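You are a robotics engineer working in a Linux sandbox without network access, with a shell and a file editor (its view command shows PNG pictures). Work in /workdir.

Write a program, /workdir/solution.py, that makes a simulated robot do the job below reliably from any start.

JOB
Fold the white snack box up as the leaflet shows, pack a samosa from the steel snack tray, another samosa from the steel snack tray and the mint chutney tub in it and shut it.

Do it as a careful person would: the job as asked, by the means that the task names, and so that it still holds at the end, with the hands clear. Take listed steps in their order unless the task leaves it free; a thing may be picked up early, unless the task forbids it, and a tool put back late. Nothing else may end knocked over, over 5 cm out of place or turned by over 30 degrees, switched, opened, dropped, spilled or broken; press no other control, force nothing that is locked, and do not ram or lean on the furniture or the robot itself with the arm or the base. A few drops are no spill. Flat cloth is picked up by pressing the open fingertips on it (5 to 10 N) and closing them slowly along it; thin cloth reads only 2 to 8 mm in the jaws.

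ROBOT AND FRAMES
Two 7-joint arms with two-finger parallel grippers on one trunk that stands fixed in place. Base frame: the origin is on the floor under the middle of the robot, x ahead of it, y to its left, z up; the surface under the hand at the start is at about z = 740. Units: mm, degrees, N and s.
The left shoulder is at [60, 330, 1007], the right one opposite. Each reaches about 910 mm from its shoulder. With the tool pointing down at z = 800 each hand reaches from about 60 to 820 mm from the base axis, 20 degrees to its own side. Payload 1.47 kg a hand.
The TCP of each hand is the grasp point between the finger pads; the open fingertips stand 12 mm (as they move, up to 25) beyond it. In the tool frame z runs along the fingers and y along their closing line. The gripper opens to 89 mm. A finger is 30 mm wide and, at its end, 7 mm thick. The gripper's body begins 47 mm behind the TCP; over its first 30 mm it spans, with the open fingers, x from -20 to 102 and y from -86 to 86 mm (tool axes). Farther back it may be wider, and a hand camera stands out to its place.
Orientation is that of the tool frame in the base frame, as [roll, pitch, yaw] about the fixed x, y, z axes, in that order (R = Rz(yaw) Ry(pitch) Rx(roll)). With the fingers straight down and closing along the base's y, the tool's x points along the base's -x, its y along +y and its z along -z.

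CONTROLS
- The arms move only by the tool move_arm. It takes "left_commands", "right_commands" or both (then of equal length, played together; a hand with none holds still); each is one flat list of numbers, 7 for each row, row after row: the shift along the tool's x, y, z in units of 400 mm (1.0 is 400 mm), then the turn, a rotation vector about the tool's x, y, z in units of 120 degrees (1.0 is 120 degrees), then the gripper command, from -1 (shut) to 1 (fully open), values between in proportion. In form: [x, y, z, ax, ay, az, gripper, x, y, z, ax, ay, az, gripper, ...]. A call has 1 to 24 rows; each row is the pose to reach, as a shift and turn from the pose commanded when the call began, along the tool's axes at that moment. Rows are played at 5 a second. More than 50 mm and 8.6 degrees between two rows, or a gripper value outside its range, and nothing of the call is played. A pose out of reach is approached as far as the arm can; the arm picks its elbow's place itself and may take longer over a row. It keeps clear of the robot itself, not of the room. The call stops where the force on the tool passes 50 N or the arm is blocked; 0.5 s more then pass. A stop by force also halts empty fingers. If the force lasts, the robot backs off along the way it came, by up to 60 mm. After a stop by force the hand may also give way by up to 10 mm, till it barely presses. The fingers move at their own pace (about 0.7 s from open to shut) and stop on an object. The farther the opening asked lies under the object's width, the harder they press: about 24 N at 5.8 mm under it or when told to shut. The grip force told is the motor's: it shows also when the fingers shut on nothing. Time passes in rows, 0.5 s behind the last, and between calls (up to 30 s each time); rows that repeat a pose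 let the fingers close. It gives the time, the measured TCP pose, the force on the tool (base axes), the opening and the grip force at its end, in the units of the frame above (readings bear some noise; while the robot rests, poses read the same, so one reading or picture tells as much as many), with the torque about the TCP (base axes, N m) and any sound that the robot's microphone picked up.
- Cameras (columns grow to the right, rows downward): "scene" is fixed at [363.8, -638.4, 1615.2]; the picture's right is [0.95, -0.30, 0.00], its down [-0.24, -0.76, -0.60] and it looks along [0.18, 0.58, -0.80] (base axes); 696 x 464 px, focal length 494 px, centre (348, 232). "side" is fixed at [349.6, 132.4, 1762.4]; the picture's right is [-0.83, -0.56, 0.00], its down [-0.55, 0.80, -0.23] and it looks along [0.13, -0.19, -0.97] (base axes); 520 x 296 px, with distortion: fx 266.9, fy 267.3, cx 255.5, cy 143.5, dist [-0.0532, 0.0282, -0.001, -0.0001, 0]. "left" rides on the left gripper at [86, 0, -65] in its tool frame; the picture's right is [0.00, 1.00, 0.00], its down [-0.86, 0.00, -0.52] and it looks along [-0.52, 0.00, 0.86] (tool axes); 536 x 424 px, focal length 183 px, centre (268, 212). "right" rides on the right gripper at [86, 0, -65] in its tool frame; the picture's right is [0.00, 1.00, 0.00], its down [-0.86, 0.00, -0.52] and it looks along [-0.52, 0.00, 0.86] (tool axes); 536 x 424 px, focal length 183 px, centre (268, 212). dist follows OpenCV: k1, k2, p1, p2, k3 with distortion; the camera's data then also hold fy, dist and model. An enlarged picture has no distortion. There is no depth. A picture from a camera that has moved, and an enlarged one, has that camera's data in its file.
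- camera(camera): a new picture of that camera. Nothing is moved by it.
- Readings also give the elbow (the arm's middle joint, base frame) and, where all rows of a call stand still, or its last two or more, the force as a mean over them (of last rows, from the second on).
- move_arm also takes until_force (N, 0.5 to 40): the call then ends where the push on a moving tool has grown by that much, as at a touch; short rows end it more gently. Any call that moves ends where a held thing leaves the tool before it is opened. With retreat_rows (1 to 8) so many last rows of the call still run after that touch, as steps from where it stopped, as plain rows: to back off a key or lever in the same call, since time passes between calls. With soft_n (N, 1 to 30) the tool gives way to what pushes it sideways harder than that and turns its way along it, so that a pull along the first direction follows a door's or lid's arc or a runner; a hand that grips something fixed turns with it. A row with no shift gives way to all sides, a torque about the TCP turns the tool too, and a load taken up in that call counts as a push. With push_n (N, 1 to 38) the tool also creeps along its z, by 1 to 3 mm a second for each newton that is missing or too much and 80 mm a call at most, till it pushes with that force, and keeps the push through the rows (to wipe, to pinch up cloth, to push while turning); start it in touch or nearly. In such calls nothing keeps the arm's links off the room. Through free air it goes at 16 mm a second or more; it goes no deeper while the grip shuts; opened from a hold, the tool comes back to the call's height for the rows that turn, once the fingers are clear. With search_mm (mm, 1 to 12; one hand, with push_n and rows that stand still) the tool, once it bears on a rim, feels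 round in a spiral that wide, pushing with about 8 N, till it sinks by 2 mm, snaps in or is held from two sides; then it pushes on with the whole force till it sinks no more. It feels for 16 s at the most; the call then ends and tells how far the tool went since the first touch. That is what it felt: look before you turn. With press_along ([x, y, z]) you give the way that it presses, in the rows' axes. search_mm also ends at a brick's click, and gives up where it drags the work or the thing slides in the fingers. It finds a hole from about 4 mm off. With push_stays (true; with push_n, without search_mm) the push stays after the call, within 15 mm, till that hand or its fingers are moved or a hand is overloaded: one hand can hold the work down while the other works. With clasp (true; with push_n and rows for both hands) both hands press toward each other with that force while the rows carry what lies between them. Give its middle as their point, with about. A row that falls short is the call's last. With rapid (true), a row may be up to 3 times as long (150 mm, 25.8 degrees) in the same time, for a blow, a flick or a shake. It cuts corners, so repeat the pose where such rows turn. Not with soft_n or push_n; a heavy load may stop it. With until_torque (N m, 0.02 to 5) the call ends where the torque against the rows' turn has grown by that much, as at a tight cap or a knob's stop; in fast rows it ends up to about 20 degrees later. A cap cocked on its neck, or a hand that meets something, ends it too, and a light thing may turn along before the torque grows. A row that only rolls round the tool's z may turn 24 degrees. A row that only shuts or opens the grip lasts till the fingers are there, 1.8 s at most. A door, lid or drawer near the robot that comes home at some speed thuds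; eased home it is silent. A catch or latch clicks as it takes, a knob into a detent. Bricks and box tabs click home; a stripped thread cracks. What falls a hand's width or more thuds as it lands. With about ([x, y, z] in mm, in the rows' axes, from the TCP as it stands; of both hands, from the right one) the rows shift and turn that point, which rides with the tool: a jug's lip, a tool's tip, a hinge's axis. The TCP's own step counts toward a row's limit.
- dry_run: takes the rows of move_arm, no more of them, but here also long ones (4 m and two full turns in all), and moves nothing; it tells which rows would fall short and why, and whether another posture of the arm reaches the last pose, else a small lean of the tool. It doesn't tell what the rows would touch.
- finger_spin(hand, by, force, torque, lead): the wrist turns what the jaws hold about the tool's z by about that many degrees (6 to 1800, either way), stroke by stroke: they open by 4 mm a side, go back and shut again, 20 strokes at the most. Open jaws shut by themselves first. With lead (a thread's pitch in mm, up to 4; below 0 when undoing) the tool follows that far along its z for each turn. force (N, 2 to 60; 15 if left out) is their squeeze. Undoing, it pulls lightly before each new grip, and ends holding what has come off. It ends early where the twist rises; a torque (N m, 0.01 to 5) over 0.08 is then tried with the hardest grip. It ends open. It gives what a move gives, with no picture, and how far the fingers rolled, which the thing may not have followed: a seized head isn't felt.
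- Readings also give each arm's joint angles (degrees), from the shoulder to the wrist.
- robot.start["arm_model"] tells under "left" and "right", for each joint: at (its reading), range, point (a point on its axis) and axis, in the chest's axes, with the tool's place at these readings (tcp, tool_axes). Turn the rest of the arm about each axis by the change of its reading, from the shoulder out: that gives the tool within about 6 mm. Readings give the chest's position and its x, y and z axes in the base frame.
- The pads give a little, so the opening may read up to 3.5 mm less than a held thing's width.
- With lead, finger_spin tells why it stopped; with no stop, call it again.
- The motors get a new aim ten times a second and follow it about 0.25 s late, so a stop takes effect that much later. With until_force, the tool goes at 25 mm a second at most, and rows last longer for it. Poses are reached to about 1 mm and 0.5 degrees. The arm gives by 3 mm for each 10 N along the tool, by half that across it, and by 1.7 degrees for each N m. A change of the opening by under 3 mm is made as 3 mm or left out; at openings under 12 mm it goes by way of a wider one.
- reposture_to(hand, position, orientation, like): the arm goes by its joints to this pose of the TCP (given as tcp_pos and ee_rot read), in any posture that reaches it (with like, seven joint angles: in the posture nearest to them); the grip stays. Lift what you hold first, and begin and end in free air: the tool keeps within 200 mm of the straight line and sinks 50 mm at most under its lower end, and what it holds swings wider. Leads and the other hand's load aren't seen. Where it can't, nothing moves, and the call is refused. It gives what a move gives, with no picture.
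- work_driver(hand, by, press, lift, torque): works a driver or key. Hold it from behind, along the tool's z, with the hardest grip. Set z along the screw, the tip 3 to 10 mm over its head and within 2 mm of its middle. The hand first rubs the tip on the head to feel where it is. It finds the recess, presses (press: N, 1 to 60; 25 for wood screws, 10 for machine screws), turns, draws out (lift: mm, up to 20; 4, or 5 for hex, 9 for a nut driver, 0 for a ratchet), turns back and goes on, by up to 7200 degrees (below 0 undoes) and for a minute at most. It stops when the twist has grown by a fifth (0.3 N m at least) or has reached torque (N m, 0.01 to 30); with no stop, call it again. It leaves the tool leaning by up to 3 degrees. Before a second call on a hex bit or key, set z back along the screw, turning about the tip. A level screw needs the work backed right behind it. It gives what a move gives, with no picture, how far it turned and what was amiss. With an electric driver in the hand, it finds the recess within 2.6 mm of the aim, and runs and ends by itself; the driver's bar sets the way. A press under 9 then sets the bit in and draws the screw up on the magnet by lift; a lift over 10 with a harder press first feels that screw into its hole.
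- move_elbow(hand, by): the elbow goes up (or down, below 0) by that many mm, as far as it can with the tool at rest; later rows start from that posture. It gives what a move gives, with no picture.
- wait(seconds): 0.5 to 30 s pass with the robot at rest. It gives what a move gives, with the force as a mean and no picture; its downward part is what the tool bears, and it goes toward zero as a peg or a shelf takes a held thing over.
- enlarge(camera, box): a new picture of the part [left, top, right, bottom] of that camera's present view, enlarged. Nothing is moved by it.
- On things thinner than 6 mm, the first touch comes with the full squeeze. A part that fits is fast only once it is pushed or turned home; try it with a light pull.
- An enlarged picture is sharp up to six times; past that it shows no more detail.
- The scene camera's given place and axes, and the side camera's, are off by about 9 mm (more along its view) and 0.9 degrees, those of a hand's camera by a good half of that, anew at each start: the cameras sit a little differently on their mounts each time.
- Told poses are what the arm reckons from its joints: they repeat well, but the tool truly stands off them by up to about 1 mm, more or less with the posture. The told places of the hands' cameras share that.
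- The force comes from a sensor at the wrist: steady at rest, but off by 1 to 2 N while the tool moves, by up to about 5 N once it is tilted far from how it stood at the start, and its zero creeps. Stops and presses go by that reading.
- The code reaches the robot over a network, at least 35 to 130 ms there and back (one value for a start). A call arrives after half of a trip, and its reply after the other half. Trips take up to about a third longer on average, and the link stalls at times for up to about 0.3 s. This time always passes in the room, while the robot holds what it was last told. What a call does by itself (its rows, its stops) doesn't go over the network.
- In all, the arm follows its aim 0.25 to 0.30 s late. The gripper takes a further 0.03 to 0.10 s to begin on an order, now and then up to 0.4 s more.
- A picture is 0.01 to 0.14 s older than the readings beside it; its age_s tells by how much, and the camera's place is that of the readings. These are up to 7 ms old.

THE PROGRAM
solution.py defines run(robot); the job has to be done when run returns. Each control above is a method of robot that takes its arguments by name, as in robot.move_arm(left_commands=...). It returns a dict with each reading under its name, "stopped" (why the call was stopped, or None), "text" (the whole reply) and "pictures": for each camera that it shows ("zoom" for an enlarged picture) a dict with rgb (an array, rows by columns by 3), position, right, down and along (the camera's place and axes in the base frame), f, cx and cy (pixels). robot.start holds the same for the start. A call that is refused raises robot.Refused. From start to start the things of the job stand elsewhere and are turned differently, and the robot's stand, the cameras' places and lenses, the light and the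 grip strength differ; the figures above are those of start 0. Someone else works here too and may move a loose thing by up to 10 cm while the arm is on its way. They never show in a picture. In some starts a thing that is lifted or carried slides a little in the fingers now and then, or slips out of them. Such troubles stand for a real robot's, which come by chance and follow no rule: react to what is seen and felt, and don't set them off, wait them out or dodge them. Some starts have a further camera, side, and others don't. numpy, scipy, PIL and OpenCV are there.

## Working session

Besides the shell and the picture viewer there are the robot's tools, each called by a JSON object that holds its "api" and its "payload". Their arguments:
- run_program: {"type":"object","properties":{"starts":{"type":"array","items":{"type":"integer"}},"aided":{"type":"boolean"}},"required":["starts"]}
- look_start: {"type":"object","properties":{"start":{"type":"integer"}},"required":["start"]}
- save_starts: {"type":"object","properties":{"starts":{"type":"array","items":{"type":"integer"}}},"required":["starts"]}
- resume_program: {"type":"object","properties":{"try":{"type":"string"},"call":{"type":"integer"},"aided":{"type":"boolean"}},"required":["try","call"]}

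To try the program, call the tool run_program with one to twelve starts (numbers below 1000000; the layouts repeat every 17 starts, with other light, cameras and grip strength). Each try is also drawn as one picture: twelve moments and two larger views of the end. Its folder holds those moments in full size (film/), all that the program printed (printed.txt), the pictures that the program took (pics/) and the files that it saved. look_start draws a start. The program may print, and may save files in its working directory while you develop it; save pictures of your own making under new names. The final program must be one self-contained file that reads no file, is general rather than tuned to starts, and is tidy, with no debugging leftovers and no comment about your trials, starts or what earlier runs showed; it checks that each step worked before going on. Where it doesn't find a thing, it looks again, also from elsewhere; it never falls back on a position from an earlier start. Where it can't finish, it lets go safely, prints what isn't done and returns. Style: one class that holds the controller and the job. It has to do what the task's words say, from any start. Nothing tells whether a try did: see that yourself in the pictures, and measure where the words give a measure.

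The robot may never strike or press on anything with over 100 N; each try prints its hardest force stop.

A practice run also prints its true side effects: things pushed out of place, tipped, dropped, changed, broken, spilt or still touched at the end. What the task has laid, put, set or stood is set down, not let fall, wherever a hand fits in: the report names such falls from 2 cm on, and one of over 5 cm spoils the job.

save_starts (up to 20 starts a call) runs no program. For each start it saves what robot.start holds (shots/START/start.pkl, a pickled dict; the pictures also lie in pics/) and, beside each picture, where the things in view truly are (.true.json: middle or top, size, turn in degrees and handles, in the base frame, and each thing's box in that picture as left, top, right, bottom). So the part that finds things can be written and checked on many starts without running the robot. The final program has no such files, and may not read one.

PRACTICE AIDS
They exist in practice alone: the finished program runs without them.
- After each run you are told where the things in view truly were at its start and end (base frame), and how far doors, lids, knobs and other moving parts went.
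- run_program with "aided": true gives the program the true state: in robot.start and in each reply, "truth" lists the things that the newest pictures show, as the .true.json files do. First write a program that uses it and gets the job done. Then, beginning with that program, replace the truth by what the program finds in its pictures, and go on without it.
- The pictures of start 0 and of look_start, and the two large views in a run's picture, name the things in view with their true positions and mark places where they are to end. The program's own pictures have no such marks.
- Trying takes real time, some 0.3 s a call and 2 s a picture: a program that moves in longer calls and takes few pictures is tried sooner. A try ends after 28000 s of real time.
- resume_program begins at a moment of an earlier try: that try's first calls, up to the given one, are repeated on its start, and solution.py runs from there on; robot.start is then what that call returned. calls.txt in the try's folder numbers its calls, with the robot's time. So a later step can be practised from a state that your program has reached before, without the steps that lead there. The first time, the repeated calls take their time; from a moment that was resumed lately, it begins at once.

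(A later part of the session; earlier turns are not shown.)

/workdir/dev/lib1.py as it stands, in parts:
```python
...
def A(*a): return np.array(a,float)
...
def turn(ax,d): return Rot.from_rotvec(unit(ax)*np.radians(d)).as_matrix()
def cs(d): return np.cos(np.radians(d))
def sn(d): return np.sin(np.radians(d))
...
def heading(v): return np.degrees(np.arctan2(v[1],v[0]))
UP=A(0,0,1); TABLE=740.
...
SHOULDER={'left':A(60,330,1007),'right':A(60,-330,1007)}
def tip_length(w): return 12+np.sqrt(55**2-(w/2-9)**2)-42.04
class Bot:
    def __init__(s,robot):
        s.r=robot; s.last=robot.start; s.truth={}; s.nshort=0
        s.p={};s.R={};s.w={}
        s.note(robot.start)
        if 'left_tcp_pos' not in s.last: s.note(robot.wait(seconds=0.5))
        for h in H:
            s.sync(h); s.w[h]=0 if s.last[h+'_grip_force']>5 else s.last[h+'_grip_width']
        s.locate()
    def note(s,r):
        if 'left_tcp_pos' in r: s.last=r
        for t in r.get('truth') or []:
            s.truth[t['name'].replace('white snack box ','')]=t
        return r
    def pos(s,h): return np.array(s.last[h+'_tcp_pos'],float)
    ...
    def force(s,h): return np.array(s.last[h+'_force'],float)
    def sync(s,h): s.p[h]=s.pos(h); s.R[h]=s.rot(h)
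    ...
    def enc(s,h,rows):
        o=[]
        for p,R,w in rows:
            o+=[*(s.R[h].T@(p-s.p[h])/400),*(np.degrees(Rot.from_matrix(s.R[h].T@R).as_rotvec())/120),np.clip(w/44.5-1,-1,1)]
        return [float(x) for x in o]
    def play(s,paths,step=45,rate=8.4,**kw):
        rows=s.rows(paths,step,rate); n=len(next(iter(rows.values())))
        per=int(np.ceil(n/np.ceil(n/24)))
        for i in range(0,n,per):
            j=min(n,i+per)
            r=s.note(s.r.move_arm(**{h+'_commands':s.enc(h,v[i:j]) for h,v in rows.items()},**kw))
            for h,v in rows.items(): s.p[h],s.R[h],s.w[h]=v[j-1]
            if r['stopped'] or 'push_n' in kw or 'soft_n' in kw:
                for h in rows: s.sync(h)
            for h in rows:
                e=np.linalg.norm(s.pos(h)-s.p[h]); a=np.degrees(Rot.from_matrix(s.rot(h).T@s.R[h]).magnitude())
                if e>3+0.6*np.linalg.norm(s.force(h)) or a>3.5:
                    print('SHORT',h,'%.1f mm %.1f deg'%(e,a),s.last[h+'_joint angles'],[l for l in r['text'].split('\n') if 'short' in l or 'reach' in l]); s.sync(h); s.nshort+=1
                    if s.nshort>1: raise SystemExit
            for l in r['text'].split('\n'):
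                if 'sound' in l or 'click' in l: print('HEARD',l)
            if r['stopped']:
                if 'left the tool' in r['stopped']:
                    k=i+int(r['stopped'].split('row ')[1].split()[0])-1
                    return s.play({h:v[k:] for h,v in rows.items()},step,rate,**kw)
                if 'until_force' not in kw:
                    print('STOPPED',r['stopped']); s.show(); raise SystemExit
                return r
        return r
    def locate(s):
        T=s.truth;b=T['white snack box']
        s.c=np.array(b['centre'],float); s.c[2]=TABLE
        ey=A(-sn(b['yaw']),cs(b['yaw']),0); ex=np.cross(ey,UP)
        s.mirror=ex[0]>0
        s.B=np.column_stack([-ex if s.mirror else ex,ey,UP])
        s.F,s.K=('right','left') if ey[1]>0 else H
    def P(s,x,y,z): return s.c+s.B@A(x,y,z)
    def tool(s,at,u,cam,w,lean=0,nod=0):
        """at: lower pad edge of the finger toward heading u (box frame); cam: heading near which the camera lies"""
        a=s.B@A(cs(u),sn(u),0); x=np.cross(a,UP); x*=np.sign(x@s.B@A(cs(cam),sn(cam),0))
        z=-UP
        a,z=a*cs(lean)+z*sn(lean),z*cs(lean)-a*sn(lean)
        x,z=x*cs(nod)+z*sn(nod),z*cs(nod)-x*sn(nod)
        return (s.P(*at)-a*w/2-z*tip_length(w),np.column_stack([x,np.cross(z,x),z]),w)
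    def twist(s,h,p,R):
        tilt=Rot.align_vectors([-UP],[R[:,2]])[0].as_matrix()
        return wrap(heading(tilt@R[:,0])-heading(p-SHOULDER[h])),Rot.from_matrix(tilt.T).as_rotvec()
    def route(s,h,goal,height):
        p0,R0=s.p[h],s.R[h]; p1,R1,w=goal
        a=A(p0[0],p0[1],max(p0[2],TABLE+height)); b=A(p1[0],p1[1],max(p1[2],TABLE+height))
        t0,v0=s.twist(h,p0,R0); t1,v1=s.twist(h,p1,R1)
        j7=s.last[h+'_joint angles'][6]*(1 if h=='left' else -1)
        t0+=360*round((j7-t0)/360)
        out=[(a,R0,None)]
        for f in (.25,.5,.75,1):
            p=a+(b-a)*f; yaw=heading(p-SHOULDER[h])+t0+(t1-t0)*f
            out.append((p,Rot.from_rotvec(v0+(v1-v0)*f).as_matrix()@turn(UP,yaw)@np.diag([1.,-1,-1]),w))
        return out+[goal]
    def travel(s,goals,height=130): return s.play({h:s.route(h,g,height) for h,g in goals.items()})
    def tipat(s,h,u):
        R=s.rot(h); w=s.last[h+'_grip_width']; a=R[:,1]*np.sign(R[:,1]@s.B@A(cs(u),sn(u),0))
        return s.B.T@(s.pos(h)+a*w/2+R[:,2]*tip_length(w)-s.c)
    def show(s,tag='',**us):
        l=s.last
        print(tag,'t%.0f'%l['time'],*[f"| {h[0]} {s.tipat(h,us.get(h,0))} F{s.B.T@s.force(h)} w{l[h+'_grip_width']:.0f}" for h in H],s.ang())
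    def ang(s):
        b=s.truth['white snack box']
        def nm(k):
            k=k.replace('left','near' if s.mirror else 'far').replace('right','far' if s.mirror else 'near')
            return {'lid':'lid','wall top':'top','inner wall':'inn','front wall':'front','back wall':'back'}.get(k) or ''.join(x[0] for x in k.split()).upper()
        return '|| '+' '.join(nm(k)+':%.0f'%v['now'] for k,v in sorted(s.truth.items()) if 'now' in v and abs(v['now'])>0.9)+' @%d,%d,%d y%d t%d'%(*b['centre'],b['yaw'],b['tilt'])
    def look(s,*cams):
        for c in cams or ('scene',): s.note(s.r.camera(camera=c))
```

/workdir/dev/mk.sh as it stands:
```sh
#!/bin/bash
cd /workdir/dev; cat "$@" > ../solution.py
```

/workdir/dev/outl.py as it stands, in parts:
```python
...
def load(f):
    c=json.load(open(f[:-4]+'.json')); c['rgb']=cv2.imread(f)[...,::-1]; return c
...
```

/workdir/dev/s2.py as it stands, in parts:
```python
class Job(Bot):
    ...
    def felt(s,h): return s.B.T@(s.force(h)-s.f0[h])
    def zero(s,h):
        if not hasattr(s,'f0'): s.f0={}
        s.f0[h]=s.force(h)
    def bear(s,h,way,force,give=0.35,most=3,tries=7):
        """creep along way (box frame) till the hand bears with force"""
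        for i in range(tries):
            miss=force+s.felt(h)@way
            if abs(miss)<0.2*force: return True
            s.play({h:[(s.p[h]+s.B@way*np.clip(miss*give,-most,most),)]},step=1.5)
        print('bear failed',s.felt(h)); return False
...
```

{"api": "resume_program", "payload": {"try": "020_start8", "call": 12, "aided": true}}

```text
start 8: the program ran to its end; ended at 182 s after 141 calls; force stops 0; side effects: snack box is still touched; picture: runs/021_start8/film.png
truly, at the start (base frame, mm): white snack box middle [407.0, -139.0, 741.0], turned 172.0 degrees; samosa middle [629.0, 284.0, 754.0], turned -180.0 degrees; white snack box inside top [407.0, -140.0, 742.0], turned 172.0 degrees; samosa middle [623.0, 200.0, 754.0], turned -130.0 degrees; mint chutney tub middle [605.0, 114.0, 756.0], turned 172.0 degrees; white snack box left side middle [530.0, -155.0, 741.0], turned to 0.0 degrees (shut 90.0, open 0.0); white snack box left back ear middle [516.0, -261.0, 741.0], turned to 0.0 degrees (shut 90.0, open 0.0); white snack box left front ear middle [544.0, -50.0, 741.0], turned to -0.0 degrees (shut 90.0, open 0.0); white snack box back wall middle [393.0, -245.0, 741.0], turned to -0.0 degrees (shut 90.0, open 0.0); white snack box left lid wing middle [492.0, -368.0, 741.0], turned to 0.0 degrees (shut 90.0, open 0.0); snack box leaflet middle [807.0, -105.0, 873.0], turned -90.0 degrees; white snack box front wall middle [422.0, -32.0, 741.0], turned to -0.0 degrees (shut 90.0, open 0.0); white snack box lid middle [379.0, -348.0, 741.0], turned to 0.0 degrees (shut 90.0, open 0.0); white snack box wall top middle [426.0, -2.0, 741.0], turned to -0.0 degrees (shut 90.0, open 0.0); steel snack tray middle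 [617.0, 203.0, 746.0], turned 172.0 degrees; white snack box inner wall middle [430.0, 28.0, 741.0], turned to -0.0 degrees (shut 90.0, open 0.0)
truly, at the end (base frame, mm): white snack box middle [389.0, -132.0, 741.0], turned 168.0 degrees; samosa middle [629.0, 284.0, 754.0], turned -180.0 degrees; white snack box inside top [389.0, -133.0, 742.0], turned 168.0 degrees; samosa middle [623.0, 200.0, 754.0], turned -130.0 degrees; mint chutney tub middle [605.0, 114.0, 756.0], turned 172.0 degrees; white snack box front wall middle [412.0, -27.0, 741.0], turned to 0.0 degrees (shut 90.0, open 0.0); white snack box left side middle [511.0, -159.0, 741.0], turned to 0.0 degrees (shut 90.0, open 0.0); white snack box left back ear middle [488.0, -263.0, 741.0], turned to 0.1 degrees (shut 90.0, open 0.0); white snack box wall top middle [419.0, 3.0, 741.0], turned to -0.0 degrees (shut 90.0, open 0.0); white snack box inner wall middle [425.0, 32.0, 741.0], turned to -0.0 degrees (shut 90.0, open 0.0); white snack box left front ear middle [533.0, -55.0, 741.0], turned to 0.0 degrees (shut 90.0, open 0.0); white snack box right front ear middle [291.0, -2.0, 741.0], turned to 0.0 degrees (shut 90.0, open 0.0); white snack box right side middle [268.0, -106.0, 741.0], turned to 0.0 degrees (shut 90.0, open 0.0); white snack box back wall middle [366.0, -237.0, 741.0], turned to 0.0 degrees (shut 90.0, open 0.0); white snack box left lid wing middle [455.0, -367.0, 741.0], turned to 0.0 degrees (shut 90.0, open 0.0); white snack box right back ear middle [246.0, -210.0, 741.0], turned to 0.0 degrees (shut 90.0, open 0.0)
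truly, parts that move: white snack box left side turns from 90 (shut) to 0 (open) degrees: 0 at the start, 0 to 6.8 on the way, 0 at the end; white snack box left back ear turns from 90 (shut) to 0 (open) degrees: 0 at the start, 0 to 0.1 on the way, 0.1 at the end; white snack box left front ear turns from 90 (shut) to 0 (open) degrees: -0 at the start, -0 to 0.1 on the way, 0 at the end; white snack box back wall turns from 90 (shut) to 0 (open) degrees: -0 at the start, -0 to -0 on the way, 0 at the end; white snack box left lid wing turns from 90 (shut) to 0 (open) degrees: 0 at the start, 0 to 0 on the way, 0 at the end; white snack box front wall turns from 90 (shut) to 0 (open) degrees: -0 at the start, -0 to -0 on the way, 0 at the end; white snack box lid turns from 90 (shut) to 0 (open) degrees: 0 at the start, 0 to 0 on the way, -0 at the end; white snack box wall top turns from 90 (shut) to 0 (open) degrees: -0 at the start, -0 to -0 on the way, -0 at the end
pad 2: z-1.3 Fz7.6 | 156.9,0.5:3.2,5.5 154.7,0.3:3.6,5.4 153.5,0.3:3.6,5.2 152.3,0.3:3.6,5.1 152.1,0.3:3.7,5.3 150.8,0.4:3.6,5.2 149.2,1.2:3.3,6.2 -> -0.2 0.0
pad 1.4: z-0.2 Fz3.3 | 154.9,0.1:2.0,2.9 152.8,0.3:1.9,3.1 152.4,0.3:1.9,3.0 151.0,0.1:1.9,2.7 150.1,0.1:2.2,3.0 149.2,0.7:2.3,4.7 148.7,1.1:3.0,4.3 -> 0.1 0.0
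pad 4: z-0.4 Fz3.2 | 155.2,0.3:2.0,3.3 153.7,0.2:1.7,3.2 152.1,0.1:1.7,3.2 151.1,0.3:2.4,3.1 150.3,1.0:2.0,4.5 149.9,1.3:3.0,4.5 148.8,1.6:3.0,4.3 -> -0.1 0.0
side 0: z0.1 Fz4.1 | 154.6,-0.1:1.9,2.8 153.5,0.0:1.7,2.7 152.1,0.0:2.5,2.8 151.2,-0.1:3.1,3.2 149.9,0.0:3.4,2.0 149.5,0.0:3.8,1.9 148.0,0.2:4.1,1.9 -> 2.7 5.8
side 3: z0.8 Fz4.5 | 154.7,0.1:1.8,3.2 153.2,0.0:1.9,3.1 152.2,0.2:2.1,3.3 151.4,0.0:3.9,2.3 150.9,0.2:4.0,1.9 149.6,0.0:4.0,2.4 147.8,0.1:3.6,1.8 -> 0.0 0.9
side -3: z0.9 Fz4.5 | 154.0,-0.3:2.0,3.6 153.2,0.1:2.1,3.5 151.9,0.1:2.7,3.2 151.8,0.1:3.6,3.0 150.8,0.2:4.2,2.6 149.2,0.1:3.8,2.6 148.2,0.1:4.1,2.3 -> 0.1 0.7
side -8: z2.0 Fz4.3 | 154.3,0.2:1.9,2.7 152.9,0.0:1.7,2.7 152.4,0.1:1.7,2.7 151.0,0.3:2.2,2.4 150.6,0.2:3.7,2.0 149.2,0.2:4.2,2.0 147.6,0.0:4.2,2.7 -> 2.1 6.8
back 0: z0.3 Fz4.2 | 154.4,-0.1:1.5,3.0 153.0,-0.3:1.5,3.4 151.4,0.0:1.1,3.5 151.1,-0.1:1.7,3.2 149.2,0.1:1.3,3.6 148.7,0.0:1.1,3.6 146.7,-0.1:1.6,3.1 -> -0.3 0.0
back -4: z0.8 Fz4.8 | 155.5,0.2:2.5,4.2 154.0,0.4:2.6,4.0 152.9,0.3:2.8,4.2 151.5,0.4:2.2,4.1 150.6,0.5:2.5,4.0 148.8,0.2:2.7,4.5 148.1,0.4:3.0,4.5 -> 0.2 0.0
back 4: z0.3 Fz3.8 | 153.1,-0.9:1.0,2.5 152.7,-0.9:1.6,2.8 150.4,-0.7:1.4,2.1 149.7,-0.8:2.2,2.4 148.7,-0.8:1.7,2.8 146.8,-0.9:0.8,2.9 145.8,-0.8:1.4,2.8 -> 0.3 0.0
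```

```bash
cd /workdir; cat > dev/e11.py <<'E'
def run(robot):
    b=Job(robot); h='right'; Y=45
    b.look('left'); b.locate()
    b.f0={'left':A(0,0,0)}; b.bear('left',-UP,32); b.bear('left',-UP,34);  b.show('hold'); print(b.last['left_torque'])
    def faces(name,l):
        if name=='side': return lambda x,z: b.tool((-x-15,Y+10,z),90,180,20,nod=l)
        if name=='poker': return lambda x,z: b.tool((-x-15,Y,z),90,180,0,nod=l)
        if name=='pokerin': return lambda x,z: b.tool((-x-15,Y,z),90,0,0,nod=-l)
    for name,l,dn,push in (('poker',0,3,3),('poker',-3,3,3),('poker',-8,3,3),('poker',-3,3,5),('poker',-8,3,5),('poker',-15,3,4),('side',0,3,4),('side',-3,3,4),('side',-8,3,4),('poker',0,3,5),('poker',-5,1.5,4),('poker',-5,6,5)):
        f=faces(name,l); b.locate(); e=15*sn(abs(l))
        b.travel({h:f(157,8+e)},height=30); b.play({h:[f(157,3+e)]}); b.zero(h)
        b.play({h:[f(157,-.5+e)]},step=2); b.bear(h,-UP,dn,most=1.5)
        at=lambda: b.B.T@(b.pos(h)-f(0,0)[0])
        o=['%s %g: z%.1f Fz%.1f |'%(name,l,at()[2]-e,b.felt(h)[2])]; z0=at()[2]
        b.play({h:[(b.p[h]+b.B@A(6,0,0),)]},step=1.5)
        for i in range(7):
            F=b.felt(h)
            if -F[0]-.37*F[2]>push*.9 or at()[2]-z0>1.5: break
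            b.play({h:[(b.p[h]+b.B@A(1,0,0),)]})
        o.append('%d %.1f,%.1f:%.1f,%.1f'%(i,-at()[0],at()[2]-z0,-F[0],F[2]))
        p=b.p[h].copy(); z=b.pos(h)[2]
        for dz in (2,5,9):
            p[2]=z+dz; b.play({h:[(p.copy(),)]},step=1)
            o.append('| %.1f %.1f'%(-b.felt(h)[0],b.truth['left side']['now']))
        print(*o,b.truth['white snack box']['centre'][:2])
        b.play({h:[f(158,9+e)]})
E
sh dev/mk.sh lib1.py s2.py e11.py
```

```text
(no output)
```

{"api": "resume_program", "payload": {"try": "020_start8", "call": 12, "aided": true}}

```text
start 8: the program ran to its end; ended at 30 s after 3 calls; force stops 1, the hardest at 50 N; side effects: snack box is still touched; picture: runs/022_start8/film.png
truly, at the start (base frame, mm): white snack box middle [407.0, -139.0, 741.0], turned 172.0 degrees; samosa middle [629.0, 284.0, 754.0], turned -180.0 degrees; white snack box inside top [407.0, -140.0, 742.0], turned 172.0 degrees; samosa middle [623.0, 200.0, 754.0], turned -130.0 degrees; mint chutney tub middle [605.0, 114.0, 756.0], turned 172.0 degrees; white snack box left side middle [530.0, -155.0, 741.0], turned to 0.0 degrees (shut 90.0, open 0.0); white snack box left back ear middle [516.0, -261.0, 741.0], turned to 0.0 degrees (shut 90.0, open 0.0); white snack box left front ear middle [544.0, -50.0, 741.0], turned to -0.0 degrees (shut 90.0, open 0.0); white snack box back wall middle [393.0, -245.0, 741.0], turned to -0.0 degrees (shut 90.0, open 0.0); white snack box left lid wing middle [492.0, -368.0, 741.0], turned to 0.0 degrees (shut 90.0, open 0.0); snack box leaflet middle [807.0, -105.0, 873.0], turned -90.0 degrees; white snack box front wall middle [422.0, -32.0, 741.0], turned to -0.0 degrees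 (shut 90.0, open 0.0); white snack box lid middle [379.0, -348.0, 741.0], turned to 0.0 degrees (shut 90.0, open 0.0); white snack box wall top middle [426.0, -2.0, 741.0], turned to -0.0 degrees (shut 90.0, open 0.0); steel snack tray middle [617.0, 203.0, 746.0], turned 172.0 degrees; white snack box inner wall middle [430.0, 28.0, 741.0], turned to -0.0 degrees (shut 90.0, open 0.0)
truly, at the end (base frame, mm): white snack box middle [410.0, -140.0, 741.0], turned 172.0 degrees; samosa middle [629.0, 284.0, 754.0], turned -180.0 degrees; white snack box inside top [410.0, -141.0, 742.0], turned 172.0 degrees; samosa middle [623.0, 200.0, 754.0], turned -130.0 degrees; mint chutney tub middle [605.0, 114.0, 756.0], turned 172.0 degrees; white snack box left side middle [533.0, -157.0, 741.0], turned to 0.1 degrees (shut 90.0, open 0.0); white snack box front wall middle [425.0, -33.0, 741.0], turned to 0.0 degrees (shut 90.0, open 0.0); white snack box left back ear middle [518.0, -262.0, 741.0], turned to 0.0 degrees (shut 90.0, open 0.0); white snack box wall top middle [429.0, -3.0, 741.0], turned to -0.0 degrees (shut 90.0, open 0.0); white snack box inner wall middle [433.0, 27.0, 741.0], turned to -0.0 degrees (shut 90.0, open 0.0); white snack box right front ear middle [302.0, -17.0, 741.0], turned to 0.0 degrees (shut 90.0, open 0.0); white snack box right side middle [287.0, -123.0, 741.0], turned to 0.1 degrees (shut 90.0, open 0.0); white snack box left front ear middle [548.0, -51.0, 741.0], turned to 0.0 degrees (shut 90.0, open 0.0); white snack box back wall middle [396.0, -247.0, 741.0], turned to -0.0 degrees (shut 90.0, open 0.0); white snack box left lid wing middle [494.0, -369.0, 741.0], turned to 0.0 degrees (shut 90.0, open 0.0); white snack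 box right back ear middle [273.0, -228.0, 741.0], turned to 0.0 degrees (shut 90.0, open 0.0)
truly, parts that move: white snack box left side turns from 90 (shut) to 0 (open) degrees: 0 at the start, 0 to 0.1 on the way, 0.1 at the end; white snack box left back ear turns from 90 (shut) to 0 (open) degrees: 0 at the start, 0 to 0 on the way, 0 at the end; white snack box left front ear turns from 90 (shut) to 0 (open) degrees: -0 at the start, -0 to -0 on the way, 0 at the end; white snack box back wall turns from 90 (shut) to 0 (open) degrees: -0 at the start, -0 to -0 on the way, -0 at the end; white snack box left lid wing turns from 90 (shut) to 0 (open) degrees: 0 at the start, 0 to 0 on the way, 0 at the end; white snack box front wall turns from 90 (shut) to 0 (open) degrees: -0 at the start, -0 to -0 on the way, 0 at the end; white snack box lid turns from 90 (shut) to 0 (open) degrees: 0 at the start, 0 to 0 on the way, -0 at the end; white snack box wall top turns from 90 (shut) to 0 (open) degrees: -0 at the start, -0 to -0 on the way, -0 at the end
hold t28 | l [ 28.9 -56.3   2.4] F[ 7.1 -6.  30.6] w61 | r [-71.6  51.    7.6] F[0.3 0.  0.1] w86 ||  @408,-140,741 y172 t0
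[0.28, 0.44, -0.14]
STOPPED stopped in row 10 (left hand): the force on the tool passed its limit at 50 N (the readings are from after the stop); the commanded pose is now the measured one
 t30 | l [ -1.2 -53.4   2.6] F[ 0.3 -0.1  0. ] w0 | r [-147.3   46.1    6.2] F[ 0.6 -0.7 -0.2] w0 ||  @410,-140,741 y172 t0
```

```bash
cd /workdir; sed -i "s/    b.look('left'); b.locate()/    b.w['left']=80; b.look('left'); b.locate()/" dev/e11.py; sh dev/mk.sh lib1.py s2.py e11.py
```

```text
(no output)
```

{"api": "resume_program", "payload": {"try": "020_start8", "call": 12, "aided": true}}

```text
start 8: the program ran to its end; ended at 216 s after 174 calls; force stops 0; side effects: snack box is still touched; picture: runs/023_start8/film.png
truly, at the start (base frame, mm): white snack box middle [407.0, -139.0, 741.0], turned 172.0 degrees; samosa middle [629.0, 284.0, 754.0], turned -180.0 degrees; white snack box inside top [407.0, -140.0, 742.0], turned 172.0 degrees; samosa middle [623.0, 200.0, 754.0], turned -130.0 degrees; mint chutney tub middle [605.0, 114.0, 756.0], turned 172.0 degrees; white snack box left side middle [530.0, -155.0, 741.0], turned to 0.0 degrees (shut 90.0, open 0.0); white snack box left back ear middle [516.0, -261.0, 741.0], turned to 0.0 degrees (shut 90.0, open 0.0); white snack box left front ear middle [544.0, -50.0, 741.0], turned to -0.0 degrees (shut 90.0, open 0.0); white snack box back wall middle [393.0, -245.0, 741.0], turned to -0.0 degrees (shut 90.0, open 0.0); white snack box left lid wing middle [492.0, -368.0, 741.0], turned to 0.0 degrees (shut 90.0, open 0.0); snack box leaflet middle [807.0, -105.0, 873.0], turned -90.0 degrees; white snack box front wall middle [422.0, -32.0, 741.0], turned to -0.0 degrees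 (shut 90.0, open 0.0); white snack box lid middle [379.0, -348.0, 741.0], turned to 0.0 degrees (shut 90.0, open 0.0); white snack box wall top middle [426.0, -2.0, 741.0], turned to -0.0 degrees (shut 90.0, open 0.0); steel snack tray middle [617.0, 203.0, 746.0], turned 172.0 degrees; white snack box inner wall middle [430.0, 28.0, 741.0], turned to -0.0 degrees (shut 90.0, open 0.0)
truly, at the end (base frame, mm): white snack box middle [408.0, -144.0, 741.0], turned 171.0 degrees; samosa middle [629.0, 284.0, 754.0], turned -180.0 degrees; white snack box inside top [408.0, -145.0, 742.0], turned 171.0 degrees; samosa middle [623.0, 200.0, 754.0], turned -130.0 degrees; mint chutney tub middle [605.0, 114.0, 756.0], turned 172.0 degrees; white snack box front wall middle [425.0, -38.0, 741.0], turned to 0.0 degrees (shut 90.0, open 0.0); white snack box left side middle [531.0, -163.0, 741.0], turned to 0.0 degrees (shut 90.0, open 0.0); white snack box wall top middle [430.0, -8.0, 741.0], turned to -0.0 degrees (shut 90.0, open 0.0); white snack box left back ear middle [514.0, -269.0, 741.0], turned to 0.0 degrees (shut 90.0, open 0.0); white snack box inner wall middle [434.0, 22.0, 741.0], turned to -0.0 degrees (shut 90.0, open 0.0); white snack box right front ear middle [303.0, -20.0, 741.0], turned to 0.0 degrees (shut 90.0, open 0.0); white snack box left front ear middle [547.0, -58.0, 741.0], turned to 0.0 degrees (shut 90.0, open 0.0); white snack box right side middle [286.0, -125.0, 741.0], turned to 0.1 degrees (shut 90.0, open 0.0); white snack box back wall middle [392.0, -251.0, 741.0], turned to 0.0 degrees (shut 90.0, open 0.0); white snack box left lid wing middle [488.0, -375.0, 741.0], turned to -0.0 degrees (shut 90.0, open 0.0); white snack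 box right back ear middle [270.0, -230.0, 741.0], turned to 0.0 degrees (shut 90.0, open 0.0)
truly, parts that move: white snack box left side turns from 90 (shut) to 0 (open) degrees: 0 at the start, 0 to 9.7 on the way, 0 at the end; white snack box left back ear turns from 90 (shut) to 0 (open) degrees: 0 at the start, 0 to 0 on the way, 0 at the end; white snack box left front ear turns from 90 (shut) to 0 (open) degrees: -0 at the start, -0 to -0 on the way, 0 at the end; white snack box back wall turns from 90 (shut) to 0 (open) degrees: -0 at the start, -0 to -0 on the way, 0 at the end; white snack box left lid wing turns from 90 (shut) to 0 (open) degrees: 0 at the start, 0 to 0 on the way, -0 at the end; white snack box front wall turns from 90 (shut) to 0 (open) degrees: -0 at the start, -0 to -0 on the way, 0 at the end; white snack box lid turns from 90 (shut) to 0 (open) degrees: 0 at the start, 0 to 0 on the way, -0 at the end; white snack box wall top turns from 90 (shut) to 0 (open) degrees: -0 at the start, -0 to -0 on the way, -0 at the end
hold t30 | l [ 41.7 -58.6   1.8] F[ 6.6 -8.3 28.1] w85 | r [-71.6  51.    7.5] F[0.1 0.  0.3] w86 ||  @408,-139,741 y172 t0
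[0.24, 0.66, -0.07]
bear failed [1.  0.  3.5]
poker 0: z-0.0 Fz3.5 | 2 151.7,0.2:5.6,0.7 | 6.2 2.5 | 5.8 5.6 | -0.4 0.0 [408.0, -141.0]
poker -3: z-0.1 Fz3.3 | 2 151.7,0.0:3.7,1.5 | 4.2 1.9 | 4.1 5.4 | 4.2 9.5 [408.0, -141.0]
poker -8: z-0.1 Fz3.4 | 2 151.9,0.0:4.1,1.8 | 3.5 1.5 | 3.5 4.6 | 0.1 0.1 [408.0, -142.0]
poker -3: z-0.1 Fz2.6 | 2 151.9,0.2:6.5,1.0 | 6.6 1.8 | 5.1 5.0 | 4.8 8.5 [408.0, -142.0]
bear failed [-1.3  0.6  2.5]
poker -8: z-0.1 Fz2.5 | 2 151.8,0.0:6.3,0.6 | 6.2 1.5 | 5.7 4.9 | 5.5 8.7 [408.0, -143.0]
poker -15: z0.0 Fz3.2 | 2 151.8,0.1:5.1,1.3 | 5.4 2.4 | 5.7 5.7 | 4.4 9.1 [408.0, -143.0]
bear failed [0.2 0.1 4.2]
side 0: z0.0 Fz4.2 | 1 152.2,0.1:4.1,0.5 | 4.9 1.8 | 3.7 4.7 | 3.8 8.3 [409.0, -143.0]
bear failed [-0.3  0.8  4.1]
side -3: z-0.0 Fz4.1 | 2 151.2,0.4:5.1,0.4 | 5.1 2.0 | 4.1 5.0 | 4.0 9.1 [409.0, -144.0]
side -8: z0.2 Fz2.5 | 3 151.5,0.0:5.1,2.4 | 5.2 2.3 | 5.2 5.3 | 5.0 8.9 [409.0, -144.0]
poker 0: z-0.1 Fz2.5 | 3 151.0,0.4:6.0,0.1 | 5.9 2.3 | 4.8 5.3 | 5.1 9.0 [409.0, -144.0]
poker -5: z-0.1 Fz1.4 | 2 151.9,0.4:4.8,0.6 | 5.5 1.7 | 5.2 5.3 | 5.3 8.5 [409.0, -144.0]
poker -5: z-0.2 Fz5.4 | 5 151.5,0.4:7.2,2.4 | 8.1 3.1 | 6.2 6.3 | 5.8 9.7 [408.0, -144.0]
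```

```bash
cd /workdir; cat > dev/s2.py <<'E'
class Job(Bot):
    def park(s,h):
        y=-230 if h==s.F else 210
        return s.tool((0,y,110),0,90*np.sign(y),40)
    def felt(s,h): return s.B.T@(s.force(h)-s.f0[h])
    def zero(s,h):
        if not hasattr(s,'f0'): s.f0={}
        s.f0[h]=s.force(h)
    def bear(s,h,way,force,give=0.35,most=3,tries=8):
        for i in range(tries):
            miss=force+s.felt(h)@way
            if miss<0.15*force: return True
            s.play({h:[(s.p[h]+s.B@way*np.clip(miss*give,.4,most),)]},step=1.5)
        print('bear failed',s.felt(h)); return False
    def hold(s,h,x,y,u,cam,force=26,w=80):
        at=lambda z: s.tool((x+w/2*cs(u),y+w/2*sn(u),z),u,cam,w)
        s.travel({h:at(12)},height=100); s.play({h:[at(5)]}); s.zero(h)
        s.play({h:[at(0)]},step=2.5)
        s.bear(h,-UP,force,give=.4,most=4); s.show('hold')
    def rise(s,h,z=100): s.play({h:[(A(*s.p[h][:2],TABLE+z),)]})
    def blade(s,at,u,w=16,nod=0):
        d=s.B@A(cs(u),sn(u),0); x=d*cs(nod)-UP*sn(nod); z=-UP*cs(nod)-d*sn(nod)
        return (s.P(*at)-15*x-z*tip_length(w),np.column_stack([x,np.cross(z,x),z]),w)
    def lift(s,h,x,y,u,radius,w=16):
        """u: push heading"""
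        d=A(cs(u),sn(u),0)
        at=lambda i,z,nod=5: s.blade((x+i*d[0],y+i*d[1],z),u,w,nod)
        where=lambda p: s.B.T@(p-at(0,0)[0])
        s.travel({h:at(-5,12)},height=100)
        for attempt in range(5):
            s.play({h:[at(-5,3)]}); s.zero(h)
            s.play({h:[at(-5,-1)]},step=2); s.bear(h,-UP,4,most=1.5,tries=3); a=s.felt(h)
            s.play({h:[(s.p[h]+s.B@d*6,)]},step=1.5); b=s.felt(h)
            s.bear(h,d,5.5,give=.5,most=1.5); c=s.felt(h)
            i=where(s.p[h])@d; z=where(s.pos(h))[2]
            arc=lambda hs: [at(i+radius-np.sqrt(radius**2-v**2)+.03*v,z+v) for v in hs]
            s.play({h:arc([0,5,10,15])},step=1.2); e=s.felt(h)
            print('lift',a,b,c,'i%.1f z%.1f'%(i,z),e,s.ang())
            if -e@d>1.0: break
            s.play({h:[at(-5,15)]})
        else: raise SystemExit
        s.play({h:arc([20,25,30])},step=2); print('30',s.felt(h),s.ang())
    def side(s,h,sg,y):
        u=90+90*sg
        s.lift(h,sg*152,y,u,56)
        at=lambda x,z: s.blade((sg*x,y,z),u)
        s.play({h:[at(130,28),at(96,28),at(70,27)]},step=6); print('side top',s.felt(h),s.ang())
        s.play({h:[at(90,35),at(125,66)]},step=15); print('side free',s.ang())
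    def ear(s,h,sg,sy,cam,pinch=False):
        at=lambda x,y,z=32,w=60: s.tool((sg*x,sy*y,z),90+90*sg,cam,w)
        s.travel({h:at(134,125)},height=100); s.zero(h)
        s.play({h:[at(106+36*cs(90+e),92+36*sn(90+e)) for e in range(0,91,15)]},step=12); print('ear 90',s.felt(h),s.ang())
        if pinch:
            s.play({h:[at(69,80),at(70,65),at(76,50),at(83,36)]},step=10); print('ear 150',s.felt(h),s.ang())
            for w in (45,30,20,12):
                s.play({h:[at(83,34,w=w)]*2},step=10); print('pinch',w,s.felt(h),s.last[h+'_grip_force'],s.ang())
            s.play({h:[at(85,32,w=35),at(85,32,76,w=35)]},step=15); print('ear free',s.ang())
E
cat > dev/e10.py <<'E'
def run(robot):
    b=Job(robot); F,K=b.F,b.K
    b.travel({K:b.park(K)})
    b.hold(F,0,-60,0,-90); b.look(F); b.locate()
    for sg in (-1,1):
        b.side(K,sg,45); b.look(K); b.locate()
    b.look('scene'); b.show('end')
E
sh dev/mk.sh lib1.py s2.py e10.py
```

```text
(no output)
```

{"api": "run_program", "payload": {"starts": [8], "aided": true}}

```text
start 8: the program crashed; ended at 51 s after 25 calls; force stops 0; side effects: snack box is still touched; picture: runs/024_start8/film.png
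truly, at the start (base frame, mm): white snack box middle [407.0, -139.0, 741.0], turned 172.0 degrees; samosa middle [629.0, 284.0, 754.0], turned -180.0 degrees; white snack box inside top [407.0, -140.0, 742.0], turned 172.0 degrees; samosa middle [623.0, 200.0, 754.0], turned -130.0 degrees; mint chutney tub middle [605.0, 114.0, 756.0], turned 172.0 degrees; white snack box left side middle [530.0, -155.0, 741.0], turned to 0.0 degrees (shut 90.0, open 0.0); white snack box left back ear middle [516.0, -261.0, 741.0], turned to 0.0 degrees (shut 90.0, open 0.0); white snack box left front ear middle [544.0, -50.0, 741.0], turned to -0.0 degrees (shut 90.0, open 0.0); white snack box back wall middle [393.0, -245.0, 741.0], turned to -0.0 degrees (shut 90.0, open 0.0); white snack box left lid wing middle [492.0, -368.0, 741.0], turned to 0.0 degrees (shut 90.0, open 0.0); snack box leaflet middle [807.0, -105.0, 873.0], turned -90.0 degrees; white snack box front wall middle [422.0, -32.0, 741.0], turned to -0.0 degrees (shut 90.0, open 0.0); white snack box lid middle [379.0, -348.0, 741.0], turned to 0.0 degrees (shut 90.0, open 0.0); white snack box wall top middle [426.0, -2.0, 741.0], turned to -0.0 degrees (shut 90.0, open 0.0); steel snack tray middle [617.0, 203.0, 746.0], turned 172.0 degrees; white snack box inner wall middle [430.0, 28.0, 741.0], turned to -0.0 degrees (shut 90.0, open 0.0)
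truly, at the end (base frame, mm): white snack box middle [407.0, -141.0, 741.0], turned 172.0 degrees; samosa middle [629.0, 284.0, 754.0], turned -180.0 degrees; white snack box inside top [407.0, -142.0, 742.0], turned 172.0 degrees; samosa middle [623.0, 200.0, 754.0], turned -130.0 degrees; mint chutney tub middle [605.0, 114.0, 756.0], turned 172.0 degrees; white snack box front wall middle [423.0, -34.0, 741.0], turned to 0.0 degrees (shut 90.0, open 0.0); white snack box wall top middle [427.0, -4.0, 741.0], turned to -0.0 degrees (shut 90.0, open 0.0); white snack box left side middle [513.0, -156.0, 767.0], turned to 66.8 degrees (shut 90.0, open 0.0); white snack box left back ear middle [497.0, -262.0, 766.0], turned to -0.1 degrees (shut 90.0, open 0.0); white snack box inner wall middle [431.0, 26.0, 741.0], turned to -0.0 degrees (shut 90.0, open 0.0); white snack box left front ear middle [528.0, -51.0, 766.0], turned to -0.1 degrees (shut 90.0, open 0.0); white snack box right front ear middle [300.0, -17.0, 741.0], turned to 0.0 degrees (shut 90.0, open 0.0); white snack box right side middle [284.0, -122.0, 741.0], turned to 0.1 degrees (shut 90.0, open 0.0); white snack box back wall middle [391.0, -247.0, 741.0], turned to 0.0 degrees (shut 90.0, open 0.0); white snack box left lid wing middle [488.0, -371.0, 741.0], turned to 0.0 degrees (shut 90.0, open 0.0); white snack box right back ear middle [269.0, -228.0, 741.0], turned to 0.1 degrees (shut 90.0, open 0.0)
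truly, parts that move: white snack box left side turns from 90 (shut) to 0 (open) degrees: 0 at the start, 0 to 133 on the way, 66.8 at the end; white snack box left back ear turns from 90 (shut) to 0 (open) degrees: 0 at the start, -0.1 to 0 on the way, -0.1 at the end; white snack box left front ear turns from 90 (shut) to 0 (open) degrees: -0 at the start, -0.1 to -0 on the way, -0.1 at the end; white snack box back wall turns from 90 (shut) to 0 (open) degrees: -0 at the start, -0 to 0.1 on the way, 0 at the end; white snack box left lid wing turns from 90 (shut) to 0 (open) degrees: 0 at the start, 0 to 0 on the way, 0 at the end; white snack box front wall turns from 90 (shut) to 0 (open) degrees: -0 at the start, -0 to -0 on the way, 0 at the end; white snack box lid turns from 90 (shut) to 0 (open) degrees: 0 at the start, -0.1 to 0 on the way, -0.1 at the end; white snack box wall top turns from 90 (shut) to 0 (open) degrees: -0 at the start, -0 to -0 on the way, -0 at the end
hold t24 | l [ 40.1 -59.1   1.7] F[ 5.2 -6.8 22.9] w84 | r [ -0.  210.  109.9] F[-0.1 -0.2  0.2] w40 ||  @408,-139,741 y172 t0
lift [0.6 0.7 3.5] [-1.4  0.2  2.5] [-5.9  0.2  0.7] i3.5 z0.1 [-5.8  1.1 -0.8] || FS:16 @407,-140,741 y172 t0
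30 [-5.5  1.3  1. ] || FS:34 @407,-141,741 y172 t0
side top [-2.1 -0.2 -0.2] || FS:133 @407,-141,741 y172 t0
side free || FS:67 @407,-141,741 y172 t0
SHORT right 106.4 mm 65.2 deg [-122.2, -10.4, 138.7, 130.1, 10.4, 43.0, -132.6] ['right hand out of reach, approached as far as the arm can: row 5 (row 5: the arm would meet the other arm; short by 3.0 mm and 2.0 degrees)']
Traceback (most recent call last):
  File "solution.py", line 183, in run
    b.side(K,sg,45); b.look(K); b.locate()
    ~~~~~~^^^^^^^^^
  File "solution.py", line 165, in side
    s.lift(h,sg*152,y,u,56)
    ~~~~~~^^^^^^^^^^^^^^^^^
  File "solution.py", line 149, in lift
    s.travel({h:at(-5,12)},height=100)
    ~~~~~~~~^^^^^^^^^^^^^^^^^^^^^^^^^^
  File "solution.py", line 106, in travel
    def travel(s,goals,height=130): return s.play({h:s.route(h,g,height) for h,g in goals.items()})
                                           ~~~~~~^^^^^^^^^^^^^^^^^^^^^^^^^^^^^^^^^^^^^^^^^^^^^^^^^^
  File "solution.py", line 58, in play
    r=s.note(s.r.move_arm(**{h+'_commands':s.enc(h,v[i:j]) for h,v in rows.items()},**kw))
             ~~~~~~~~~~~~^^^^^^^^^^^^^^^^^^^^^^^^^^^^^^^^^^^^^^^^^^^^^^^^^^^^^^^^^^^^^^^^
Refused: row 1 steps farther than a row can; nothing moved
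```

```bash
cd /workdir; tail -5 runs/024*/calls.txt; python3 - <<'E'
s=open('dev/lib1.py').read()
a=s.index("    def route(s,h"); b=s.index("    def tipat(s")
s=s[:a]+'''    def route(s,h,goal,height,away=0):
        p0,R0=s.p[h],s.R[h]; p1,R1,w=goal
        a=A(p0[0],p0[1],max(p0[2],TABLE+height)); b=A(p1[0],p1[1],max(p1[2],TABLE+height))
        t0,v0=s.twist(h,p0,R0); t1,v1=s.twist(h,p1,R1)
        j7=s.last[h+'_joint angles'][6]*(1 if h=='left' else -1)
        t0+=360*round((j7-t0)/360)
        off=A(0,away if h=='left' else -away,0)
        out=[(a,R0,None)]
        def pose(p,f): return (p,Rot.from_rotvec(v0+(v1-v0)*f).as_matrix()@turn(UP,heading(p-SHOULDER[h])+t0+(t1-t0)*f)@np.diag([1.,-1,-1]),w)
        if away: out.append(pose(a+off,0))
        out+=[pose(a+off+(b-a)*f,f) for f in (.25,.5,.75,1)]
        if away: out.append(pose(b,1))
        return out+[goal]
    def free(s,paths):
        rows=s.rows(paths,4000,720)
        r=s.r.dry_run(**{h+'_commands':s.enc(h,v) for h,v in rows.items()})
        if getattr(s,'verbose',0): print('DRY',{k:v for k,v in r.items() if k!='truth'})
        return 'short' not in r['text']
    def travel(s,goals,height=130):
        for h,g in goals.items():
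            for away in (0,70,140,210):
                path={h:s.route(h,g,height,away)}
                if s.free(path): break
            else: print('NO WAY',h); raise SystemExit
            s.play(path)
'''+s[b:]
s=s.replace("s.w[h]=0 if s.last[h+'_grip_force']>5 else s.last[h+'_grip_width']","s.w[h]=s.last[h+'_grip_width']; s.w[h]=0 if s.w[h]<6 else 80 if 80<s.w[h]<85.5 else s.w[h]")
s=s.replace("""s.sync(h); s.nshort+=1
                    if s.nshort>1: raise SystemExit""","raise SystemExit")
open('dev/lib1.py','w').write(s)
E
cat > dev/e10.py <<'E'
def run(robot):
    b=Job(robot); F,K=b.F,b.K; b.verbose=1
    b.look(K); b.locate()
    b.side(K,1,45); b.verbose=0; b.look(K); b.locate()
    b.ear(K,-1,1,90,pinch=True); b.look(K,'scene'); b.show('end')
E
sh dev/mk.sh lib1.py s2.py e10.py
```

```text
20 44.5 s move_arm
21 47.7 s move_arm
22 49.5 s move_arm
23 49.6 s camera
24 51.2 s move_arm
```

{"api": "resume_program", "payload": {"try": "024_start8", "call": 23, "aided": true}}

```text
start 8: the program ran to its end; ended at 50 s after 5 calls; force stops 0; side effects: snack box is still touched; picture: runs/025_start8/film.png
truly, at the start (base frame, mm): white snack box middle [407.0, -139.0, 741.0], turned 172.0 degrees; samosa middle [629.0, 284.0, 754.0], turned -180.0 degrees; white snack box inside top [407.0, -140.0, 742.0], turned 172.0 degrees; samosa middle [623.0, 200.0, 754.0], turned -130.0 degrees; mint chutney tub middle [605.0, 114.0, 756.0], turned 172.0 degrees; white snack box left side middle [530.0, -155.0, 741.0], turned to 0.0 degrees (shut 90.0, open 0.0); white snack box left back ear middle [516.0, -261.0, 741.0], turned to 0.0 degrees (shut 90.0, open 0.0); white snack box left front ear middle [544.0, -50.0, 741.0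], turned to -0.0 degrees (shut 90.0, open 0.0); white snack box back wall middle [393.0, -245.0, 741.0], turned to -0.0 degrees (shut 90.0, open 0.0); white snack box left lid wing middle [492.0, -368.0, 741.0], turned to 0.0 degrees (shut 90.0, open 0.0); snack box leaflet middle [807.0, -105.0, 873.0], turned -90.0 degrees; white snack box front wall middle [422.0, -32.0, 741.0], turned to -0.0 degrees (shut 90.0, open 0.0); white snack box lid middle [379.0, -348.0, 741.0], turned to 0.0 degrees (shut 90.0, open 0.0); white snack box wall top middle [426.0, -2.0, 741.0], turned to -0.0 degrees (shut 90.0, open 0.0); steel snack tray middle [617.0, 203.0, 746.0], turned 172.0 degrees; white snack box inner wall middle [430.0, 28.0, 741.0], turned to -0.0 degrees (shut 90.0, open 0.0)
truly, at the end (base frame, mm): white snack box middle [407.0, -141.0, 741.0], turned 172.0 degrees; samosa middle [629.0, 284.0, 754.0], turned -180.0 degrees; white snack box inside top [407.0, -142.0, 742.0], turned 172.0 degrees; samosa middle [623.0, 200.0, 754.0], turned -130.0 degrees; mint chutney tub middle [605.0, 114.0, 756.0], turned 172.0 degrees; white snack box front wall middle [423.0, -34.0, 741.0], turned to 0.0 degrees (shut 90.0, open 0.0); white snack box wall top middle [427.0, -4.0, 741.0], turned to -0.0 degrees (shut 90.0, open 0.0); white snack box left side middle [513.0, -156.0, 767.0], turned to 66.8 degrees (shut 90.0, open 0.0); white snack box left back ear middle [497.0, -262.0, 766.0], turned to -0.1 degrees (shut 90.0, open 0.0); white snack box inner wall middle [431.0, 26.0, 741.0], turned to -0.0 degrees (shut 90.0, open 0.0); white snack box left front ear middle [528.0, -51.0, 766.0], turned to -0.1 degrees (shut 90.0, open 0.0); white snack box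 right front ear middle [300.0, -17.0, 741.0], turned to 0.0 degrees (shut 90.0, open 0.0); white snack box right side middle [284.0, -122.0, 741.0], turned to 0.1 degrees (shut 90.0, open 0.0); white snack box back wall middle [391.0, -247.0, 741.0], turned to 0.0 degrees (shut 90.0, open 0.0); white snack box left lid wing middle [488.0, -371.0, 741.0], turned to 0.0 degrees (shut 90.0, open 0.0); white snack box right back ear middle [269.0, -228.0, 741.0], turned to 0.1 degrees (shut 90.0, open 0.0)
truly, parts that move: white snack box left side turns from 90 (shut) to 0 (open) degrees: 0 at the start, 0 to 133 on the way, 66.8 at the end; white snack box left back ear turns from 90 (shut) to 0 (open) degrees: 0 at the start, -0.1 to 0 on the way, -0.1 at the end; white snack box left front ear turns from 90 (shut) to 0 (open) degrees: -0 at the start, -0.1 to -0 on the way, -0.1 at the end; white snack box back wall turns from 90 (shut) to 0 (open) degrees: -0 at the start, -0 to 0.1 on the way, 0 at the end; white snack box left lid wing turns from 90 (shut) to 0 (open) degrees: 0 at the start, 0 to 0 on the way, 0 at the end; white snack box front wall turns from 90 (shut) to 0 (open) degrees: -0 at the start, -0 to -0 on the way, 0 at the end; white snack box lid turns from 90 (shut) to 0 (open) degrees: 0 at the start, -0.1 to 0 on the way, -0.1 at the end; white snack box wall top turns from 90 (shut) to 0 (open) degrees: -0 at the start, -0 to -0 on the way, -0 at the end
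DRY {'stopped': None, 'text': 'right hand would fall short: row 2, 3, 4, 5, 6 (row 2: the arm would meet the other arm; short by 29.0 mm and 18.0 degrees; another posture of the arm reaches the last pose)', 'right hand would fall short': 'row 2, 3, 4, 5, 6 (row 2: the arm would meet the other arm; short by 29.0 mm and 18.0 degrees; another posture of the arm reaches the last pose)', 'pictures': {}}
DRY {'stopped': None, 'text': 'right hand would fall short: row 6, 7 (row 6: joint 2, 7 at its end (1 is at the shoulder); short by 18.0 mm and 78.0 degrees; another posture of the arm reaches the last pose)', 'right hand would fall short': 'row 6, 7 (row 6: joint 2, 7 at its end (1 is at the shoulder); short by 18.0 mm and 78.0 degrees; another posture of the arm reaches the last pose)', 'pictures': {}}
DRY {'stopped': None, 'text': 'right hand would fall short: row 6, 7 (row 6: joint 2, 7 at its end (1 is at the shoulder); short by 19.0 mm and 77.0 degrees; another posture of the arm reaches the last pose)', 'right hand would fall short': 'row 6, 7 (row 6: joint 2, 7 at its end (1 is at the shoulder); short by 19.0 mm and 77.0 degrees; another posture of the arm reaches the last pose)', 'pictures': {}}
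DRY {'stopped': None, 'text': 'right hand would fall short: row 5, 6, 7, 8 (row 5: joint 2, 7 at its end (1 is at the shoulder); short by 31.0 mm and 124.0 degrees; another posture of the arm reaches the last pose)', 'right hand would fall short': 'row 5, 6, 7, 8 (row 5: joint 2, 7 at its end (1 is at the shoulder); short by 31.0 mm and 124.0 degrees; another posture of the arm reaches the last pose)', 'pictures': {}}
NO WAY right
```

```bash
cd /workdir; python3 - <<'E'
import pickle,numpy as np
d=pickle.load(open('shots/8/start.pkl','rb'))
m=d['arm_model']
for h in ('left','right'):
    print(h,{k:v for k,v in m[h].items() if k!='joints'})
    for j in m[h]['joints']: print(j)
print([k for k in d])
E
```

```text
left {'at': [30.84, -21.34, -18.43, 128.63, -6.97, 71.78, -164.22], 'range': [[-175.0, 175.0], [-116.0, 118.0], [-175.0, 175.0], [-3.0, 181.0], [-175.0, 175.0], [-95.0, 178.0], [-175.0, 175.0]], 'point': [[60.0, 330.0, 0.0], [60.0, 330.0, 0.0], [-31.6, 384.7, 272.9], [16.8, 375.1, 291.0], [355.6, 289.2, 257.4], [355.6, 289.2, 257.4], [428.8, 268.5, 160.4]], 'axis': [[0.0, 0.0, -1.0], [0.5126, 0.8586, 0.0], [0.3125, -0.1865, -0.9314], [0.2335, 0.9655, -0.115], [-0.9144, 0.2583, 0.3118], [0.272, 0.9623, 0.0004], [-0.001, -0.0001, 1.0]], 'slides': [False, False, False, False, False, False, False], 'tcp': [429.0, 268.5, 10.6], 'tool_axes': [[-1.0, 0.0001, -0.001], [0.0001, 1.0, 0.0001], [0.001, 0.0001, -1.0]]}Traceback (most recent call last):
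  File "<stdin>", line 6, in <module>
KeyError: 'joints'
```

```bash
cd /workdir; python3 - <<'E'
import pickle
d=pickle.load(open('shots/8/start.pkl','rb'))
import json
json.dump(d['arm_model'],open('dev/arm.json','w'))
print(d['arm_model']['right'])
s=open('dev/lib1.py').read()
s=s.replace("class Bot:","from scipy.optimize import least_squares\nARM=%r\nclass Bot:"%{h:d['arm_model'][h] for h in ('left','right')})
a=s.index("    def travel(s,goals"); b=s.index("    def tipat(s")
s=s[:a]+'''    def fk(s,h,q):
        m=ARM[h]; R=np.eye(3); t=np.zeros(3)
        for p,a,d in zip(np.array(m['point']),m['axis'],q-np.array(m['at'])):
            Q=turn(a,d); t=t+R@(p-Q@p); R=R@Q
        return R@m['tcp']+t+A(0,0,1007),R@np.array(m['tool_axes']).T
    def ik(s,h,p,R):
        sg=-1 if h=='left' else 1; d=np.linalg.norm((p-SHOULDER[h])[:2])
        j2,j4=np.interp(d,[300,660],[-10,50]),np.interp(d,[300,660],[165,75])
        q0=A(sg*heading(p-SHOULDER[h]),j2,j4,0,180-j2-j4,-sg*s.twist(h,p,R)[0])
        def miss(q):
            pp,RR=s.fk(h,np.insert(q,2,0)); return np.r_[pp-p,Rot.from_matrix(RR.T@R).as_rotvec()*200]
        return np.insert(least_squares(miss,q0,max_nfev=20).x,2,0)
    def hop(s,h,p,R):
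        q=s.ik(h,p,R); t=s.last['time']
        r=s.note(s.r.reposture_to(hand=h,position=[float(v) for v in p],orientation=[float(v) for v in Rot.from_matrix(R).as_euler('xyz',degrees=True)],like=[float(v) for v in q]))
        if getattr(s,'verbose',0): print('hop',q,s.last[h+'_joint angles'],'%.1f s'%(s.last['time']-t),s.pos(h)-p,r['stopped'])
        s.p[h],s.R[h]=p,R
    def travel(s,goals,height=130):
        for h,g in goals.items():
            if s.p[h][2]<TABLE+height-5: s.play({h:[(A(*s.p[h][:2],TABLE+height),)]})
            s.hop(h,A(*g[0][:2],max(g[0][2],TABLE+height)),g[1])
            s.play({h:[g]})
'''+s[b:]
open('dev/lib1.py','w').write(s)
E
sed -i 's/height=100/height=120/g' dev/s2.py; sed -i 's/b.verbose=0; //' dev/e10.py
sh dev/mk.sh lib1.py s2.py e10.py
```

```text
{'at': [-58.26, 36.19, 89.62, 106.86, -37.57, 76.3, -138.29], 'range': [[-175.0, 175.0], [-116.0, 118.0], [-175.0, 175.0], [-3.0, 181.0], [-175.0, 175.0], [-95.0, 178.0], [-175.0, 175.0]], 'point': [[60.0, -330.0, 0.0], [60.0, -330.0, 0.0], [151.0, -477.1, 236.5], [195.8, -449.7, 236.3], [486.8, -254.4, 214.6], [486.8, -254.4, 214.6], [543.7, -204.2, 117.5]], 'axis': [[0.0, 0.0, 1.0], [0.8504, 0.5261, 0.0], [0.3106, -0.5021, 0.8071], [-0.419, 0.6899, 0.5904], [0.7264, 0.6448, -0.2379], [-0.6643, 0.7475, -0.0024], [0.0008, -0.0025, -1.0]], 'slides': [False, False, False, False, False, False, False], 'tcp': [543.8, -204.6, -32.3], 'tool_axes': [[-1.0, 0.0015, -0.0008], [0.0015, 1.0, -0.0025], [0.0008, -0.0025, -1.0]]}
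```

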